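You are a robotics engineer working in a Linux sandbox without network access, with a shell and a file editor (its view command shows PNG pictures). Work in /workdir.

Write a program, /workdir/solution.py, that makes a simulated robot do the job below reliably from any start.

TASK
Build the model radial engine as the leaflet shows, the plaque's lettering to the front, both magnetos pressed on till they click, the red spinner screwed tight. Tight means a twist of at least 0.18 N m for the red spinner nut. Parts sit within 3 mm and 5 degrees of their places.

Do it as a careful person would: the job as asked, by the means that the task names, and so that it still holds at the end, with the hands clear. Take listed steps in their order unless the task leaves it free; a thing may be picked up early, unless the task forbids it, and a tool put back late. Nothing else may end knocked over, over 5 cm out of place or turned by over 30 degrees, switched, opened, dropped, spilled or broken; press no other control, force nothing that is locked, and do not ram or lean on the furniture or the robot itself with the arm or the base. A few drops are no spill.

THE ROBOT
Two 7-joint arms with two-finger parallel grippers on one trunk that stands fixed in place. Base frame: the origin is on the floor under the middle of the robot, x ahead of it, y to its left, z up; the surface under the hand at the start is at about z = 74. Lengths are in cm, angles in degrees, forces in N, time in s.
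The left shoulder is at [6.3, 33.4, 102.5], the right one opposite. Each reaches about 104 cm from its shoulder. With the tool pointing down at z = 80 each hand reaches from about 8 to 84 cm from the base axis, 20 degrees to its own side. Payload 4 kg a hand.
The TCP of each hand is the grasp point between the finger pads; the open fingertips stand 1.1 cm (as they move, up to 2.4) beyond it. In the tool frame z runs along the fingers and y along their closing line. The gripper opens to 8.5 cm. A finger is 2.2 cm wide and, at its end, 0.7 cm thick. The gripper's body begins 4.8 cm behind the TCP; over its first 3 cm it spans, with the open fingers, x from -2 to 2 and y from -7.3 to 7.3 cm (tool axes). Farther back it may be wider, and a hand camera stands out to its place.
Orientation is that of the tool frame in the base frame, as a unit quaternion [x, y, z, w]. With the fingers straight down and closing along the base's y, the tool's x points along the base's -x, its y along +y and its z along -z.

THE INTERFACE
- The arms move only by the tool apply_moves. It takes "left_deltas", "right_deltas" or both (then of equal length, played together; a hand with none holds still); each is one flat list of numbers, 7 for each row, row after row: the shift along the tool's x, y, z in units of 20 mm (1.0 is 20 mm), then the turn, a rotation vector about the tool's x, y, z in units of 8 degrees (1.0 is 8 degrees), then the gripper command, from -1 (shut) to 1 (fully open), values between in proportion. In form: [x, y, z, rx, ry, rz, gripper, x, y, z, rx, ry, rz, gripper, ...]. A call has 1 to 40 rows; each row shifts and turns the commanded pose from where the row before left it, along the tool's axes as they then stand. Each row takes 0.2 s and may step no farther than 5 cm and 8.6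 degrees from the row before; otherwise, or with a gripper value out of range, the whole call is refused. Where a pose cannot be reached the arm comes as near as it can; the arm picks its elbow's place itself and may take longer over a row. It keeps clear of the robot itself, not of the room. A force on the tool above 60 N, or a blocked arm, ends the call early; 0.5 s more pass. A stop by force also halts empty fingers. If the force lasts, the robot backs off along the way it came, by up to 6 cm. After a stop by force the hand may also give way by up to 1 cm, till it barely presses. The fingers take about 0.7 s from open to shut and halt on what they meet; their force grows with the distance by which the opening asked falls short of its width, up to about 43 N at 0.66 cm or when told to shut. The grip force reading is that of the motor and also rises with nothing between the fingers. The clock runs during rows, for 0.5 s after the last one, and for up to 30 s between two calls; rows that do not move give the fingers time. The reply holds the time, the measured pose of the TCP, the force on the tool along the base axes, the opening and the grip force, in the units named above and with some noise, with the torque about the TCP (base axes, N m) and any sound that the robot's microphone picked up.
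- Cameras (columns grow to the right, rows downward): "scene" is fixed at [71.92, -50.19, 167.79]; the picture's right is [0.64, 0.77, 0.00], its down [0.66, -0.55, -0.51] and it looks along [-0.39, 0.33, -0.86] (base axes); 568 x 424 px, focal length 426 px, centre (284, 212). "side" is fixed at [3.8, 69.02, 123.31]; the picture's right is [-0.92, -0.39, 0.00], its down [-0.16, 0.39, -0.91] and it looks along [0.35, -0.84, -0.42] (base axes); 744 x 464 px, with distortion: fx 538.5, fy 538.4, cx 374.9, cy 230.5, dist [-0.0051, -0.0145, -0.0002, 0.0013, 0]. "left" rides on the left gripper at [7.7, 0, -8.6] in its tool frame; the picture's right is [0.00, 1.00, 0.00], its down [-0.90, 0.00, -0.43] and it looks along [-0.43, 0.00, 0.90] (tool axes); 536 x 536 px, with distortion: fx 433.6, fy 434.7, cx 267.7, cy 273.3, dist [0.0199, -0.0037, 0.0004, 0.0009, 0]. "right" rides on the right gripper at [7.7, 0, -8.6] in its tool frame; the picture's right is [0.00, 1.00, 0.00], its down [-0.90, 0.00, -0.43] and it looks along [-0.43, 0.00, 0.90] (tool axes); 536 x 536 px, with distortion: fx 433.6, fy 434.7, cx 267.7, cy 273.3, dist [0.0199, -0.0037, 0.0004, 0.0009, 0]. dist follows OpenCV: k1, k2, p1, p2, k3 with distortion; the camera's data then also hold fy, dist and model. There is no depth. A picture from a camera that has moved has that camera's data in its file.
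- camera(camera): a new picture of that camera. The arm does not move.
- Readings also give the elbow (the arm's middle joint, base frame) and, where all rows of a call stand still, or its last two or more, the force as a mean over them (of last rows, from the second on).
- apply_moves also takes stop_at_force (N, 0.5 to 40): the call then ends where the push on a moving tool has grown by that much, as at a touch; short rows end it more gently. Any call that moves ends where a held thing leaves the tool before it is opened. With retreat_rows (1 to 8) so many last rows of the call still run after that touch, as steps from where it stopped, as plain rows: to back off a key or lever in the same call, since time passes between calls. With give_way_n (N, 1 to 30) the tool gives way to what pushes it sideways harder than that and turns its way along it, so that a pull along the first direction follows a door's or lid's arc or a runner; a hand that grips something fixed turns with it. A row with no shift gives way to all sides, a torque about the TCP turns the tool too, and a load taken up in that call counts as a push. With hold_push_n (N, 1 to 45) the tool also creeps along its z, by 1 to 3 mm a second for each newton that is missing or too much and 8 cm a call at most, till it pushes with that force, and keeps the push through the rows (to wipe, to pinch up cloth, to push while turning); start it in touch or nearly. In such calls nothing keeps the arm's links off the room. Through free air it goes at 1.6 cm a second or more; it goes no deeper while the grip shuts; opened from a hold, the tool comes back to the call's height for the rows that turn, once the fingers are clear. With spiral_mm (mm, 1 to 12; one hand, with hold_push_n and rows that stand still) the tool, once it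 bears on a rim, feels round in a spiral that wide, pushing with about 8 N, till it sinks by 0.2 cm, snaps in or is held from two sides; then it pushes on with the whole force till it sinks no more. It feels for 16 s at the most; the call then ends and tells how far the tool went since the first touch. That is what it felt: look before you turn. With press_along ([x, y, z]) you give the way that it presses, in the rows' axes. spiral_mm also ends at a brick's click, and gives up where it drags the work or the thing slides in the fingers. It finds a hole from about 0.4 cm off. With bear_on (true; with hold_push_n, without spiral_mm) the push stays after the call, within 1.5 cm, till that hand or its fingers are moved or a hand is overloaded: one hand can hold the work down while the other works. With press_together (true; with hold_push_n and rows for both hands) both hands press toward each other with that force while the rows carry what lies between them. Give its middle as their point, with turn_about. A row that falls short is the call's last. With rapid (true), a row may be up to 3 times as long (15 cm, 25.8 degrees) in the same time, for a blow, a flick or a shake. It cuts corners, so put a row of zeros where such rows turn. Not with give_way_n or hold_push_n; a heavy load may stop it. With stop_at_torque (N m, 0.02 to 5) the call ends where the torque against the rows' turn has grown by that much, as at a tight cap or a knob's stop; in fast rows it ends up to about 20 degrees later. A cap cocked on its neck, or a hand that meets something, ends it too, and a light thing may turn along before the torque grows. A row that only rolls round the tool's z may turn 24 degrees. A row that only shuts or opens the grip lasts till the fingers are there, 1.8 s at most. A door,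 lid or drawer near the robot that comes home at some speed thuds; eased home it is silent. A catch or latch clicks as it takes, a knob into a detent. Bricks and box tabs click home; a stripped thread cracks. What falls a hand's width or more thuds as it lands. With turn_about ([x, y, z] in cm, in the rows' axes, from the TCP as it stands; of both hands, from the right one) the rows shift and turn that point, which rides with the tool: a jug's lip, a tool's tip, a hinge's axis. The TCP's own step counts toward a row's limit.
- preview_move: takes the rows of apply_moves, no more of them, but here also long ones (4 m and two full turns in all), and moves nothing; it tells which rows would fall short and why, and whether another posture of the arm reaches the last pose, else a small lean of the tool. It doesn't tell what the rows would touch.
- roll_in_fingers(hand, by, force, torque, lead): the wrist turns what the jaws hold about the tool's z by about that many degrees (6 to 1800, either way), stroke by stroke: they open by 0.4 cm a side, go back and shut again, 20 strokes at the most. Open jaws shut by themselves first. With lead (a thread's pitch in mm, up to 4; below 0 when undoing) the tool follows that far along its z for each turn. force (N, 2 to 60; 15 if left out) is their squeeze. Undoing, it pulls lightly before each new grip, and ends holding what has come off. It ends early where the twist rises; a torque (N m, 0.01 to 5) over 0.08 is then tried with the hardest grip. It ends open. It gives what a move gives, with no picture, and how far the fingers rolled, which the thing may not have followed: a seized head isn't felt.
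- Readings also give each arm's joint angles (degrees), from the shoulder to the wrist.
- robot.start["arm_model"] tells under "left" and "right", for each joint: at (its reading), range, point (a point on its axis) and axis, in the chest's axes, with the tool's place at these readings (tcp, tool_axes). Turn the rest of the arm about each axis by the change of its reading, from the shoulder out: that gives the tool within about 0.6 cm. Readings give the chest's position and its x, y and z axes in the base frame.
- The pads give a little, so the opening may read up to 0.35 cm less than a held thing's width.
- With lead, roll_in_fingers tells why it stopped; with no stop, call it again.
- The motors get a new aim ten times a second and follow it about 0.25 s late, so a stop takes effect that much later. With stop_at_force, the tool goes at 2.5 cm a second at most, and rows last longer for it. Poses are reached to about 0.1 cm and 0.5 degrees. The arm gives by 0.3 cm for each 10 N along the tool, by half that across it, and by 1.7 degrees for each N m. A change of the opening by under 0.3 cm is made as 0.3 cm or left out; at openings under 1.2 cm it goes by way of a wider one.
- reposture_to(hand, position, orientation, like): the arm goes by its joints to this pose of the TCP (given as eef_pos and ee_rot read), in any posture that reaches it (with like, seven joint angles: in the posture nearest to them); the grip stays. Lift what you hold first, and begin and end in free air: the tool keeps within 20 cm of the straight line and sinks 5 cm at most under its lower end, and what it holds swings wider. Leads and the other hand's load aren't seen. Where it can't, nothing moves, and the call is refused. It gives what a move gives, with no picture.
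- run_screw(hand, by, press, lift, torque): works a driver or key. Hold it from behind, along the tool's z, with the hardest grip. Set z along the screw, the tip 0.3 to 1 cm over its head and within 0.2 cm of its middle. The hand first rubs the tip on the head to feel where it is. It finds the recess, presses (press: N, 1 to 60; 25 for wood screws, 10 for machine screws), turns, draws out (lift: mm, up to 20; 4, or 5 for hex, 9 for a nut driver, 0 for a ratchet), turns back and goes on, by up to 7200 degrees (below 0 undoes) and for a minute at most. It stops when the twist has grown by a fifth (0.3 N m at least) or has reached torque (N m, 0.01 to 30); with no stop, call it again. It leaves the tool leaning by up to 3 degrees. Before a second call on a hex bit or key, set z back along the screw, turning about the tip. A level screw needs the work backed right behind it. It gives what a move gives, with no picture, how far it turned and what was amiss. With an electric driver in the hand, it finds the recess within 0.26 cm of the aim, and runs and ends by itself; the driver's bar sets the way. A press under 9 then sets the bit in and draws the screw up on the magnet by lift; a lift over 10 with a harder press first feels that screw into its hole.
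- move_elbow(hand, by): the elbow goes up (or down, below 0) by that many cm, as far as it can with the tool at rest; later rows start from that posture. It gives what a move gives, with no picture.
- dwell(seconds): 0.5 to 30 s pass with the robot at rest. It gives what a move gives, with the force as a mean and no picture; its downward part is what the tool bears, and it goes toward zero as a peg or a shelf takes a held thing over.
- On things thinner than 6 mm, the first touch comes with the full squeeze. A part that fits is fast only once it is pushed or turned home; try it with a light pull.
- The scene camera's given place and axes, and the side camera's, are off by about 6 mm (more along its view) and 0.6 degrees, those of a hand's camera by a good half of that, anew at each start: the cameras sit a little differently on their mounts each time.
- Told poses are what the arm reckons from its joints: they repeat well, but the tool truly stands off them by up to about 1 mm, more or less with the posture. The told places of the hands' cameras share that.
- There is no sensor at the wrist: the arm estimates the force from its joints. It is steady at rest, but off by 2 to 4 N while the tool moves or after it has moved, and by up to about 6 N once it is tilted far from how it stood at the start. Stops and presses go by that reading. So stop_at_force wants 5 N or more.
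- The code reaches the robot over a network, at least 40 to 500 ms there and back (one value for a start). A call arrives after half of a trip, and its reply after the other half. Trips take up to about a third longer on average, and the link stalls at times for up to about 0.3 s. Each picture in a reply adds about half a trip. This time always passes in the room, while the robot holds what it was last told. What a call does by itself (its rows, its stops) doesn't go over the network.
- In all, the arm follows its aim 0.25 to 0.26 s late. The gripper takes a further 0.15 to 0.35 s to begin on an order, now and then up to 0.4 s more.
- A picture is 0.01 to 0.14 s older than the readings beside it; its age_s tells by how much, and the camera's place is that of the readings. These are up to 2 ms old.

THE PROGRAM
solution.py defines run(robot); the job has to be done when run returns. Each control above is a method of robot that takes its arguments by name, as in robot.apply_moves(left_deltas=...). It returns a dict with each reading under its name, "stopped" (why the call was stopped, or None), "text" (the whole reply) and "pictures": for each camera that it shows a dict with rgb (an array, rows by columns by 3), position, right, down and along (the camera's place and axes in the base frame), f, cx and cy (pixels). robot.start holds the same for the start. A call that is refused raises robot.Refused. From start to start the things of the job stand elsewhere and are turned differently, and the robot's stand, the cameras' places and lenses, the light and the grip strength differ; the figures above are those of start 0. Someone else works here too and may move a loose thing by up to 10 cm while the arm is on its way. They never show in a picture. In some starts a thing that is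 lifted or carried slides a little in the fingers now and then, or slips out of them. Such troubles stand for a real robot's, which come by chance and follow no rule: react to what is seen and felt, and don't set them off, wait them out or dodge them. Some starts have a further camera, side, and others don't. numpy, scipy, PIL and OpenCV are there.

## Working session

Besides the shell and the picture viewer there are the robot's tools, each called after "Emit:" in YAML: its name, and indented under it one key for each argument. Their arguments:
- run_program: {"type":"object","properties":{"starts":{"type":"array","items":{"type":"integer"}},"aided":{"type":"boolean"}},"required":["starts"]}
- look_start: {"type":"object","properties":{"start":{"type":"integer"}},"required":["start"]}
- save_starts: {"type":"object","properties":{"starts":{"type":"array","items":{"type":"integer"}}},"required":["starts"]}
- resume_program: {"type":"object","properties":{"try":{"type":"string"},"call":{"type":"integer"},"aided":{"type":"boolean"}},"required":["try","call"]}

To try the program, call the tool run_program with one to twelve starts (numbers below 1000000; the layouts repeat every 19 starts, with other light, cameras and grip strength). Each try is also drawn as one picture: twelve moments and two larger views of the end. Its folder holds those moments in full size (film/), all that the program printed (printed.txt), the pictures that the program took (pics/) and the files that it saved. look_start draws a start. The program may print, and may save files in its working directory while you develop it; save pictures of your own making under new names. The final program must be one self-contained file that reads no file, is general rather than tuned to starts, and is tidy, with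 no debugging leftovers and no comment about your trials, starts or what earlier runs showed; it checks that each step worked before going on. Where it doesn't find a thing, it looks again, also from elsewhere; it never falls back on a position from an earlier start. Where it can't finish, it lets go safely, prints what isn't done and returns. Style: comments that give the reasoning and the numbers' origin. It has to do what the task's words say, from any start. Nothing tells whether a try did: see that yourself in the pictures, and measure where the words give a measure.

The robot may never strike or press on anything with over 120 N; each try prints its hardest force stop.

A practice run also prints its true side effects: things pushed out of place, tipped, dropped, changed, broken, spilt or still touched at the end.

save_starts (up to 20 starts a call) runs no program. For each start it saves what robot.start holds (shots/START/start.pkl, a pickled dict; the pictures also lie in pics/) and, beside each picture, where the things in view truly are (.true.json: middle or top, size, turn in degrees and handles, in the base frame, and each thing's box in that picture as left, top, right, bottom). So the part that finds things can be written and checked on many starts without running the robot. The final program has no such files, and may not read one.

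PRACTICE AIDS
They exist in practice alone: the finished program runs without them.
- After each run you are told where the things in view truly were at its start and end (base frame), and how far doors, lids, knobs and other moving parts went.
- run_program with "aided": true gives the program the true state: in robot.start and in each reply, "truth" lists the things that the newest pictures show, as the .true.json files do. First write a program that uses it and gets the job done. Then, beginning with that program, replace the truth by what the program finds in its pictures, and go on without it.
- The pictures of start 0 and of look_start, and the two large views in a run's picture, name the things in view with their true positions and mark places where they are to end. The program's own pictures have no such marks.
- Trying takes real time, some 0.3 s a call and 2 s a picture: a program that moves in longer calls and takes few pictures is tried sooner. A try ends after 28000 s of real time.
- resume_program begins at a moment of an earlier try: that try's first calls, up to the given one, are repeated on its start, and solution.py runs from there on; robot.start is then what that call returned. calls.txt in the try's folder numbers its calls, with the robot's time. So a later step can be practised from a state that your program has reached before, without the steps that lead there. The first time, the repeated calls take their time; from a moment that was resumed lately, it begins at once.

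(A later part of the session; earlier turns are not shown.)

```bash
cd /workdir; cat /tmp/top.txt | head -20; ls runs; wc -l src/*
```

```text
top - 11:58:42 up  3:06,  0 users,  load average: 0.39, 0.53, 0.56
Tasks: 96 total, 1 running, 95 sleep, 0 d-sleep, 0 stopped, 0 zombie
%Cpu(s):  0.0 us,  0.0 sy,  0.0 ni, 95.3 id,  2.3 wa,  0.0 hi,  0.0 si,  2.3 st 
MiB Mem :   3984.7 total,   2720.5 free,   1079.0 used,    408.4 buff/cache     
MiB Swap:      0.0 total,      0.0 free,      0.0 used.   2905.7 avail Mem 

  PID USER      PR  NI    VIRT    RES    SHR S  %CPU  %MEM     TIME+ COMMAND
    1 root      10 -10   70312  17344   9996 S   0.0   0.4   0:35.41 process_a+
    2 root      20   0       0      0      0 S   0.0   0.0   0:00.00 kthreadd
    3 root      20   0       0      0      0 S   0.0   0.0   0:00.00 pool_work+
    4 root       0 -20       0      0      0 I   0.0   0.0   0:00.00 kworker/R+
    5 root       0 -20       0      0      0 I   0.0   0.0   0:00.00 kworker/R+
002_start0
003_start0
004_start0
005_start0
006_start20
006_start24
006_start28
007_start19
007_start21
007_start29
007_start30
007_start31
007_start34
007_start36
008_start19
009_start19
010_start19
011_start19
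012_start38
013_start38
014_start38
015_start38
016_start19
016_start39
016_start40
017_start19
017_start39
017_start40
017_start41
    38 src/base0.py
    55 src/base1.py
    89 src/dev.py
    66 src/exp1.py
    17 src/exp2.py
    69 src/exp3.py
    66 src/exp4.py
    63 src/exp5.py
    56 src/exph.py
    98 src/log.py
   241 src/p10_geo.py
   209 src/p20_parts.py
   201 src/p30_view.py
   222 src/p40_find.py
   157 src/p50_hand.py
   190 src/p60_plan.py
   445 src/p70_job.py
    31 src/util.py
  2313 total
```

```bash
cd /workdir; cat src/p10_geo.py src/p20_parts.py
```

```text
import collections
import contextlib
import copy
import functools
import itertools

import cv2
import numpy as np
from scipy import ndimage
from scipy.spatial.transform import Rotation

# ---------------------------------------------------------------------------
# Geometry: lengths in cm, angles in degrees, poses as 4 x 4 matrices
# ---------------------------------------------------------------------------

X, Y, UP = np.eye(3)
norm = np.linalg.norm
inv = np.linalg.inv


def unit(v):
    return v / np.maximum(norm(v, axis=-1, keepdims=True), 1e-9)


def most(v):
    """The largest of each three coordinates."""
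    return np.maximum(np.maximum(v[..., 0], v[..., 1]), v[..., 2])


def wrap(angle, period=360):
    return (angle + period / 2) % period - period / 2


def rot(vector):
    return Rotation.from_rotvec(np.array(vector, float), degrees=True).as_matrix()


def rotvec(R):
    return Rotation.from_matrix(R[:3, :3]).as_rotvec(degrees=True)


def flat(angle):
    """The level unit vector(s) at this bearing."""
    a = np.radians(angle)
    return np.stack([np.cos(a), np.sin(a), 0 * a], -1)


def bearing(v):
    return np.degrees(np.arctan2(v[..., 1], v[..., 0]))


def swing(a, b):
    """The shortest rotation vector that takes direction a to direction b."""
    axis = np.cross(a, b)
    return unit(axis) * np.degrees(np.arctan2(norm(axis), np.dot(a, b)))


def angle(a, b):
    return np.degrees(np.arctan2(norm(np.cross(a, b), axis=-1), (a * b).sum(-1)))


def pose(p=(0, 0, 0), R=np.eye(3)):
    T = np.eye(4)
    T[:3, :3], T[:3, 3] = R, p
    return T


def turn(vector):
    return pose(R=rot(vector))


def shifted(T, by):
    return pose(T[:3, 3] + by, T[:3, :3])


def turned(T, vector):
    """T turned about its own origin; the vector is in the outer frame."""
    return pose(T[:3, 3], rot(vector) @ T[:3, :3])


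def apply(T, points):
    return np.asarray(points) @ T[:3, :3].T + T[:3, 3]


def apart(A, B):
    return norm(A[:3, 3] - B[:3, 3])


def grid(*axes):
    return np.stack(np.meshgrid(*axes, indexing="ij"), -1).reshape(-1, len(axes)).astype(float)


def span(a, b, step):
    """From a to b, both included, in steps of at most this size."""
    return np.linspace(a, b, int(np.ceil(abs(b - a) / step - 1e-6)) + 1)


class Shape:
    """A rigid thing: the edges and colours that show in a picture, and its solid."""

    def __init__(self, spacing=0.15):
        self.spacing = spacing
        self.edges = np.zeros((0, 7))  # point, direction and weight of samples on sharp edges
        self.bevels = np.zeros((0, 12))  # point, the two faces' normals, radius, weights as outline and as crease
        self.hoops = np.zeros((0, 9))  # centre, axis, radius, taper and weight of circles on round faces
        self.hull = np.zeros((0, 3))  # points that may touch the ground
        self.paints = []  # (colour, points)
        self.solids = []  # functions: points -> distance outside the solid
        self.sketches = {}

    def enclose(self, points):
        self.hull = np.r_[self.hull, points]
        self.half = np.ptp(self.hull, axis=0) / 2
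        self.middle = self.hull.min(0) + self.half
        self.radius = norm(self.hull - self.middle, axis=1).max()

    def distance(self, points):
        return np.min([solid(points) for solid in self.solids], axis=0)

    def distance_at(self, T, points):
        """The same for the shape at pose T; from 2 cm on, it is the distance from its bounding box."""
        local = (points - T[:3, 3]) @ T[:3, :3]
        distance = most(np.abs(local - self.middle) - self.half)
        near = distance < 2
        if near.any():
            distance[near] = self.distance(local[near])
        return distance

    def dots(self, a, b, spacing=None):
        a, b = np.array(a, float), np.array(b, float)
        n = max(1, round(norm(b - a) / (spacing or self.spacing)))
        return a + np.outer((np.arange(n) + 0.5) / n, b - a)

    def line(self, a, b, weight=1.0, spacing=None):
        points = self.dots(a, b, spacing)
        self.edges = np.r_[self.edges, np.c_[points, [[*unit(np.subtract(b, a)), weight]] * len(points)]]

    def loop(self, corners, **how):
        for a, b in zip(corners, np.roll(corners, -1, axis=0)):
            self.line(a, b, **how)

    def ring(self, radius, z, frame=np.eye(4), weight=1.0):
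        n = int(np.clip(2 * np.pi * radius / self.spacing, 20, 72))
        a = np.arange(n) * 360 / n
        rows = np.c_[apply(frame, radius * flat(a) + z * UP), flat(a + 90) @ frame[:3, :3].T, [weight] * n]
        self.edges = np.r_[self.edges, rows]

    def lathe(self, profile, frame=np.eye(4), bore=0.0, weight=1.0):
        """A turned body; the profile lists (radius, z) with rising z."""
        radii, heights = np.array(profile, float).T
        back = inv(frame)
        for (r0, z0), (r1, z1) in zip(profile, profile[1:]):
            if z1 - z0 > self.spacing / 2:
                self.hoops = np.r_[self.hoops, [[*apply(frame, UP * z), *frame[:3, 2], r, (r1 - r0) / (z1 - z0), weight]
                                                for r, z in self.dots((r0, z0), (r1, z1))]]
        for r, z in profile:
            self.enclose(apply(frame, flat(np.arange(0, 360, 22.5)) * r + UP * z))

        def solid(points):
            p = apply(back, points)
            r, z = np.hypot(p[..., 0], p[..., 1]), p[..., 2]
            out = np.maximum(r - np.interp(z, heights, radii), np.maximum(heights[0] - z, z - heights[-1]))
            return np.maximum(out, bore - r) if bore else out
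        self.solids.append(solid)

    def dome(self, profile):
        """Rings at a profile's bends, which show only where they are the outline."""
        a = np.arange(0, 360, 7.5)
        for before, here, after in zip(profile, profile[1:], profile[2:]):
            faces = [flat(a) * dz - UP * dr for dr, dz in unit(np.diff([before, here, after], axis=0))]
            self.bevels = np.r_[self.bevels, np.c_[flat(a) * here[0] + UP * here[1], faces[0], faces[1], [(0, 1, 0)] * len(a)]]

    def box(self, xs, ys, zs, bevel=0.0, weights=(0, 0)):
        """A box with rounded edges, which count with these weights as its outline and inside it."""
        corners = grid(xs, ys, zs)
        middle, half = corners.mean(0), np.ptp(corners, axis=0) / 2 - bevel
        for a, b in itertools.combinations(grid(*[(-1, 1)] * 3), 2):
            if any(weights) and np.count_nonzero(a != b) == 1:
                points = self.dots(middle + a * half, middle + b * half)
                self.bevels = np.r_[self.bevels, np.c_[points, [[*np.diag(a)[a == b].ravel(), bevel, *weights]] * len(points)]]
        self.enclose(corners)

        def solid(points):
            out = np.abs(points - middle) - half
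            return norm(np.maximum(out, 0), axis=-1) + np.minimum(most(out), 0) - bevel
        self.solids.append(solid)

    def paint(self, colour, points):
        self.paints.append((colour, np.array(points, float)))

    def paint_rings(self, colour, rings, frame=np.eye(4)):
        around = flat(np.arange(0, 360, 30.0))
        self.paint(colour, apply(frame, np.concatenate([around * r + UP * z for r, z in rings])))

    def add(self, other, T, drawn):
        """Take in another shape: its solid, and if drawn also its sharp edges."""
        self.enclose(apply(T, other.hull))
        self.sketches = {}
        if drawn:
            points, runs, weights = np.split(other.edges, [3, 6], axis=1)
            self.edges = np.r_[self.edges, np.c_[apply(T, points), runs @ T[:3, :3].T, weights]]
        self.solids.append(lambda points: other.distance_at(T, points))

    def unhidden(self, points, eye):
        """Which points the shape does not hide from an eye (both in its own frame)."""
        rays = points[:, None] + unit(eye - points)[:, None] * np.geomspace(0.12, 2 * self.radius, 24)[:, None]
        return self.distance(rays).min(1, initial=1) > -0.025

    def outlines(self, eye):
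        """Samples, like those of self.edges, on all lines that the shape draws for an eye."""
        core, one, other, (bevel, outer, inner) = *np.split(self.bevels[:, :9], 3, axis=1), self.bevels[:, 9:].T
        a, b = ((face * (eye - core)).sum(1, keepdims=True) for face in (one, other))
        normal = unit(np.where(a * b < 0, np.abs(b) * one + np.abs(a) * other, one + other))
        weight = np.where(a * b < 0, outer[:, None], inner[:, None] * (a > 0))
        rows = [self.edges, np.c_[core + bevel[:, None] * normal, unit(np.cross(one, other)), weight]]
        centre, axis, radius, taper, weight = np.split(self.hoops, [3, 6, 7, 8], axis=1)
        height = ((eye - centre) * axis).sum(1, keepdims=True)
        out = eye - centre - height * axis
        cosine = np.clip((radius + taper * height) / (norm(out, axis=1, keepdims=True) + 1e-9), -1, 1)
        for side in (-1, 1):  # the two places on each hoop at which the line of sight grazes the face
            spoke = cosine * unit(out) + side * np.sqrt(1 - cosine ** 2) * np.cross(axis, unit(out))
            rows.append(np.c_[centre + radius * spoke, unit(axis + taper * spoke), weight * (np.abs(cosine) < 1)])
        return np.concatenate(rows)

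    def contours(self, eye):
        """Those of the outlines that show."""
        rows = self.outlines(eye)
        rows = rows[rows[:, 6] > 0]
        return rows[self.unhidden(rows[:, :3], eye)]

    def sketch(self, eye):
        """Thinned contours and the paints that show, kept for each of some 200 directions of view."""
        key = tuple(np.round(unit(eye - self.middle) * 4))
        if key not in self.sketches:
            eye = self.middle + unit(np.array(key)) * 35
            rows = self.contours(eye)
            paints = [(colour, points[self.unhidden(points, eye)]) for colour, points in self.paints]
            self.sketches[key] = rows[::1 + len(rows) // 160], [paint for paint in paints if len(paint[1])]
        return self.sketches[key]


# ---------------------------------------------------------------------------
# The kit and the gripper. Sizes are measured on calibrated close-up pictures.
# ---------------------------------------------------------------------------

BENCH = 74.0  # the bench top, as the task states
BOARD = 0.9  # thickness of the two wooden boards on which the kit is laid out

# The stand's frame: origin on the bench under the shaft, x toward the plaque, z up.
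DECK, GROOVE_X, GROOVE_TOP = 1.73, 10.08, 2.6
CASE_TOP, CASE_FACE, SLOT_FLOOR, SLOT_BACK = 10.54, 3.68, 7.93, 2.97
SLOTS = 180 + np.arange(7) * 360 / 7
STUD_Y, STUD_TOP, SHAFT_TOP = 2.57, 13.27, 19.9
BORE = 0.415


def fingertip(gap):
    """How far the fingertips stand beyond the TCP: they swing on 5.7 cm links, from 1.1 (open) to 2.4 (shut)."""
    return np.sqrt(5.715 ** 2 - (gap / 2 - 0.55) ** 2) - 3.27


def finger_boxes(gap, margin=0.0):
    """Corners of boxes around each finger's pad, its backing and its joint, in the tool's frame."""
    tip, m = fingertip(gap), margin
    return [grid([-wide - m, wide + m], [side * (gap / 2 - m), side * (gap / 2 + thick + m)], [tip - high, tip - low + m])
            for side in (-1, 1) for wide, thick, low, high in ((1.1, 0.7, 0, 3.8), (1.1, 1.35, 0.7, 4), (1.4, 3.1, 4, 5.5))]


def stand_shape():
    s = Shape(0.2)
    s.box([-6.5, 11.3], [-6.5, 6.5], [0, DECK])
    for z in (0, DECK):
        s.loop([(-6.5, -6.5, z), (11.3, -6.5, z), (11.3, 6.5, z), (-6.5, 6.5, z)], spacing=0.5)
    s.box([GROOVE_X - 0.5, GROOVE_X + 0.5], [-3.15, 3.15], [DECK, GROOVE_TOP])
    for x, y in ((0.21, 2.85), (0.49, 3.15)):
        s.loop([(GROOVE_X + i * x, j * y, GROOVE_TOP) for i, j in ((-1, -1), (1, -1), (1, 1), (-1, 1))], spacing=0.3)
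    corner = CASE_FACE * np.tan(np.pi / 7)
    half = [(SLOT_BACK, 1.17), (3.51, 1.17), (3.51, 0.87), (CASE_FACE, 0.87), (CASE_FACE, corner)]
    face = [(x, -y, CASE_TOP) for x, y in half[-2::-1]] + [(x, y, CASE_TOP) for x, y in half]
    s.loop(np.concatenate([apply(turn(UP * a), face) for a in SLOTS]))
    for a in SLOTS:
        for end in ((CASE_FACE, -corner, 7.5), (CASE_FACE, corner, CASE_TOP)):
            s.line(*apply(turn(UP * a), [end, (CASE_FACE, corner, 7.5)]), spacing=0.3)
    s.solids.append(lambda p: np.maximum((p @ flat(SLOTS).T).max(-1) - CASE_FACE,
                                         np.maximum(p[..., 2] - CASE_TOP, 7.5 - p[..., 2])))
    s.lathe([(2.4, DECK), (2.4, 2.1), (1.5, 2.2), (1.5, 6.4), (3.2, 6.5), (3.2, 7.5)], weight=0)
    for y, top in ((0, SHAFT_TOP), (-STUD_Y, STUD_TOP), (STUD_Y, STUD_TOP)):
        s.lathe([(0.4, CASE_TOP), (0.4, top - 0.25), (0.29, top)], pose(Y * y))
        s.ring(0.29, top, pose(Y * y))
    s.paint_rings("slate", [(1.5, CASE_TOP), (2.5, CASE_TOP)])
    s.paint("walnut", grid(span(-5.7, 10.5, 1.5), span(-5.7, 5.7, 1.5), [DECK]))
    s.paint("brass", grid([GROOVE_X - 0.35, GROOVE_X + 0.35], span(-3, 3, 0.5), [GROOVE_TOP]))
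    return s


def board_shape():
    s = Shape(0.7)
    s.box([-14.95, 14.95], [-12.95, 12.95], [0, BOARD], 0, (1, 0.3))
    s.paint("wood", grid(span(-14, 14, 4), span(-12, 12, 4), [BOARD]))
    return s


def rails_shape():
    """The two wooden strips between which the plaque stands at first."""
    s = Shape()
    s.box([-0.75, 0.75], [-1.9, 1.9], [0, 0.9])
    return s


def cylinder_shape(ft=0.225, fw=0.971, fz=1.256, fb=-0.003, neck=0.661, b0=0.816, b1=3.42, rb=1.134, rh=1.269, r0=4.804, r1=5.846, ry0=0.332, ry1=1.121, rz0=-0.472, rz1=1.442, rbev=0.255, cap=6.005, cy0=0.454, cy1=1.008, cz0=-0.26, cz1=1.227, py0=0.294, pz0=1.293, py1=0.73, pz1=1.325, t0=0.768, t1=0.948, ty0=0.127, ty1=0.402, tz=1.45, pr=0.123):
    """Origin in the back of the flange, x along the barrel, the push rods toward z."""
    s = Shape(0.14)
    s.box([0, ft], [-fw, fw], [-fz, fz], fb, (2, 2))
    axis = turn(Y * 90)
    s.lathe([(neck, ft), (neck, b0)], axis, weight=0.5)
    s.lathe([(rb, b0), (rb, b1)], axis, weight=0.6)  # the fins make a ragged outline
    s.lathe([(rh, b1), (rh, r0)], axis, weight=0.6)
    s.ring(rb, b0, axis, 0.4)
    for side in (-1, 1):
        s.box([r0, r1], [side * ry0, side * ry1], [rz0, rz1], rbev, (0.8, 0))  # rocker box
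        s.box([r1, cap], [side * cy0, side * cy1], [cz0, cz1], 0.04, (1.2, 0))  # its dark lid
        s.box([t0, t1], [side * ty0, side * ty1], [0.9, tz], 0.03, (1.2, 0))  # tappet
        foot, head = np.array([t1, side * py0, pz0]), np.array([r0, side * py1, pz1])
        s.lathe([(pr, 0), (pr, norm(head - foot))], pose(foot, rot(swing(UP, head - foot))))
    s.paint_rings("black", [(rb, x) for x in (1.1, 1.7, 2.3, 2.9)], axis)
    s.paint("steel", np.r_[grid([5.1, 5.3, 5.5], [-0.85, -0.6, 0.6, 0.85], [rz0, rz1]), grid([5.1, 5.5], [-ry1, ry1], [0, 0.5, 1])])
    return s


def plaque_shape():
    """Origin in the middle of its lower edge, the lettering toward x."""
    s = Shape(0.2)
    s.box([-0.15, 0.15], [-2.8, 2.8], [0, 2.7])
    s.loop([(-0.15, -2.8, 2.7), (0.15, -2.8, 2.7), (0.15, 2.8, 2.7), (-0.15, 2.8, 2.7)])
    for x, y in grid([-0.15, 0.15], [-2.8, 2.8]):
        s.line((x, y, 0.3), (x, y, 2.7), 2)
    s.paint("brass", grid([-0.15, 0.15], span(-2.5, 2.5, 0.5), [1.3, 1.9, 2.5]))
    s.paint("brass", grid([0], span(-2.6, 2.6, 0.3), [2.7]))
    return s


def turned_shape(profile, rings, paints, bore=BORE):
    """A round part: origin in the middle of its foot. Rings and paints are given as (radius, z)."""
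    s = Shape()
    s.lathe(profile, bore=bore)
    for ring in rings:
        s.ring(*ring)
    if bore:
        s.ring(bore, 0, weight=2)
        s.ring(bore, profile[-1][1], weight=2)
    for colour, places in paints.items():
        s.paint_rings(colour, places)
    return s


def washer_shape(radius, height, colour, bore=BORE):
    middle = (radius + BORE) / 2
    rims = [(radius, 0), (radius, height)]
    return turned_shape(rims, rims, {colour: [(middle, 0), (middle, height)] + [(radius, height / 2)] * (colour == "brass")}, bore)


def gear_shape(r=1.89, h=0.77, hub=0.78, top=1.4, bore=BORE):
    profile = [(r, 0), (r, h), (hub, h + 0.01), (hub, top)]
    s = turned_shape(profile, profile[2:], {"brass": [(1.0, h), (1.5, h), (0.6, top), (1.2, 0)]}, bore)
    for rim in profile[:2]:
        s.ring(*rim, weight=0.4)  # the teeth make a ragged outline
    return s


def cover_shape(lip=3.6, r=3.43, h=1.83, boss=1.47, top=2.8, hy=STUD_Y, hr=0.41, bore=BORE):
    profile = [(lip, 0), (lip, 0.3), (r, 0.31), (r, h), (boss, h + 0.01), (boss, top)]
    s = turned_shape(profile, profile[:1] + profile[3:], {"slate": [(1.0, top), (2.0, h), (3.2, h), (3.2, 0)]}, bore)
    for y in (-hy, hy):
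        s.ring(hr, h, pose(Y * y), 2)
    return s


def nose_shape(r=1.5, h=0.87, rt=1.09, top=2.2, bore=BORE):
    return turned_shape([(r, 0), (r, h), (rt, top)], [(r, 0), (rt, top)], {"steel": [(0.72, top), (1.0, 0)]}, bore)


def magneto_shape(r=0.9, h=1.54, rc=0.86, sh=1.99, top=2.2):
    return turned_shape([(r, 0), (r, h), (rc, h + 0.01), (rc, sh), (0.65, (sh + top) / 2 + 0.03), (0.2, top)],
                        [(r, 0), (r, h), (rc, sh)],
                        {"black": [(r, 0.4), (r, 0.9)], "maroon": [(0.3, top), (rc, sh), (rc, 1.6)]}, 0)


def spinner_shape(r=1.368, h=0.9, r0=1.353, r1=1.321, r2=1.231, r3=1.09, r4=0.887, r5=0.627, r6=0.389, top=3.2):
    dome = [(r0, h + 0.01), (r1, 1.4), (r2, 1.85), (r3, 2.25), (r4, 2.6), (r5, 2.9), (r6, 3.1), (0.05, top)]
    s = turned_shape([(r, 0), (r, h)] + dome, [(r, 0), (0.4, 0)], {"red": dome[:-1] + [(r, 0.3), (1.0, 0)]}, 0)
    s.dome([(r, 0), (r, h), (r0, h + 0.01)])
    s.dome(dome)
    return s


def propeller_shape(w0=0.71, w1=0.75, w2=1.14, w3=0.97, w4=0.68, d0=0.32, d1=0.5, d2=0.54, d3=0.25, d4=0.2, zc=0.71, bore=BORE):
    """The blades lie along y."""
    s = washer_shape(1.4, 1.4, "brown", bore)
    stations = [(1.4, w0, d0), (3.2, w1, d1), (6.5, w2, d2), (10.5, w3, d3), (11.8, w4, d4), (12.5, 0.15, 0)]
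    for side in (-1, 1):
        for edge in (-1, 1):
            rim = [(side * edge * wide, side * y, zc - edge * rise) for y, wide, rise in stations]
            s.enclose(rim)
            for a, b in zip(rim, rim[1:]):
                s.line(a, b, 0.7, 0.4)
        s.paint("brown", grid([-0.3, 0.3], side * span(2, 11, 0.7), [0.9]))
        s.paint("yellow", grid([-0.25, 0, 0.25], side * span(11.55, 12.05, 0.15), [0.9]))
    s.solids.append(lambda p: np.maximum((np.abs(p - UP * 0.7) - [0.9, 12.5, 0.2]).max(-1), 0.5 - np.abs(p[..., 1])))
    return s


# The parts in the leaflet's order, with their seats in the stand's frame.
SEATS = {"plaque": [pose([GROOVE_X, 0, 1.95])],
         "cylinder": [turn(UP * a) @ pose([3.12, 0, 9.2]) for a in SLOTS],
         "cam gear": [pose(UP * 10.56)],
         "front cover": [pose(UP * 10.56)],
         "magneto": [pose([0, y, 12.36]) for y in (-STUD_Y, STUD_Y)],
         "nose case": [pose(UP * 13.36)],
         "thrust collar": [pose(UP * 15.56)],
         "propeller": [pose(UP * 16.56)],
         "hub plate": [pose(UP * 17.96)],
         "spinner": [pose(UP * 18.76)]}
STAND, RAILS = stand_shape(), rails_shape()
SHAPES = {"stand": STAND, "board": board_shape(), "plaque": plaque_shape(), "cylinder": cylinder_shape(), "cam gear": gear_shape(), "front cover": cover_shape(),
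          "magneto": magneto_shape(), "nose case": nose_shape(), "thrust collar": washer_shape(1.0, 1.0, "brass"),
          "propeller": propeller_shape(), "hub plate": washer_shape(1.4, 0.8, "steel"), "spinner": spinner_shape()}


def box_points(corners, step):
    """Points on the faces of an upright box."""
    low, high = corners.min(0), corners.max(0)
    points = grid(*(span(a, b, step) for a, b in zip(low, high)))
    return points[(np.isclose(points, low) | np.isclose(points, high)).any(1)]


# The knuckles, the box behind the hand, the camera with its stalk, the white sensor head and the wrist.
BODY = np.concatenate(
    [box_points(grid(*box), 1.0) for box in (
        ([-2, 2], [-6.3, 6.3], [-9.5, -6]), ([-2, 2], [-5.3, 5.3], [-6, -4.75]), ([-5.4, -2.7], [-1.6, 1.6], [-12, -8.3]),
        ([6.3, 9.5], [-1.4, 1.4], [-11.5, -8.4]), ([3.5, 6.5], [-0.5, 0.5], [-12, -10.4]), ([3.5, 7.8], [-4.5, 4.5], [-16.5, -14.2]))]
    + [3.9 * flat(np.arange(0, 360, 20.0)) - UP * z for z in (10.2, 12, 14, 17, 20, 24, 28)])


@functools.lru_cache(None)
def finger_points(shut, wide):
    """Points on the open fingers, and on the tips of the shut ones."""
    tips = np.concatenate([box_points(corners, 0.4) for corners in finger_boxes(shut)])
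    return np.concatenate([box_points(corners, 0.55) for corners in finger_boxes(wide)] + [tips[tips[:, 2] > fingertip(shut) - 0.8]])
```

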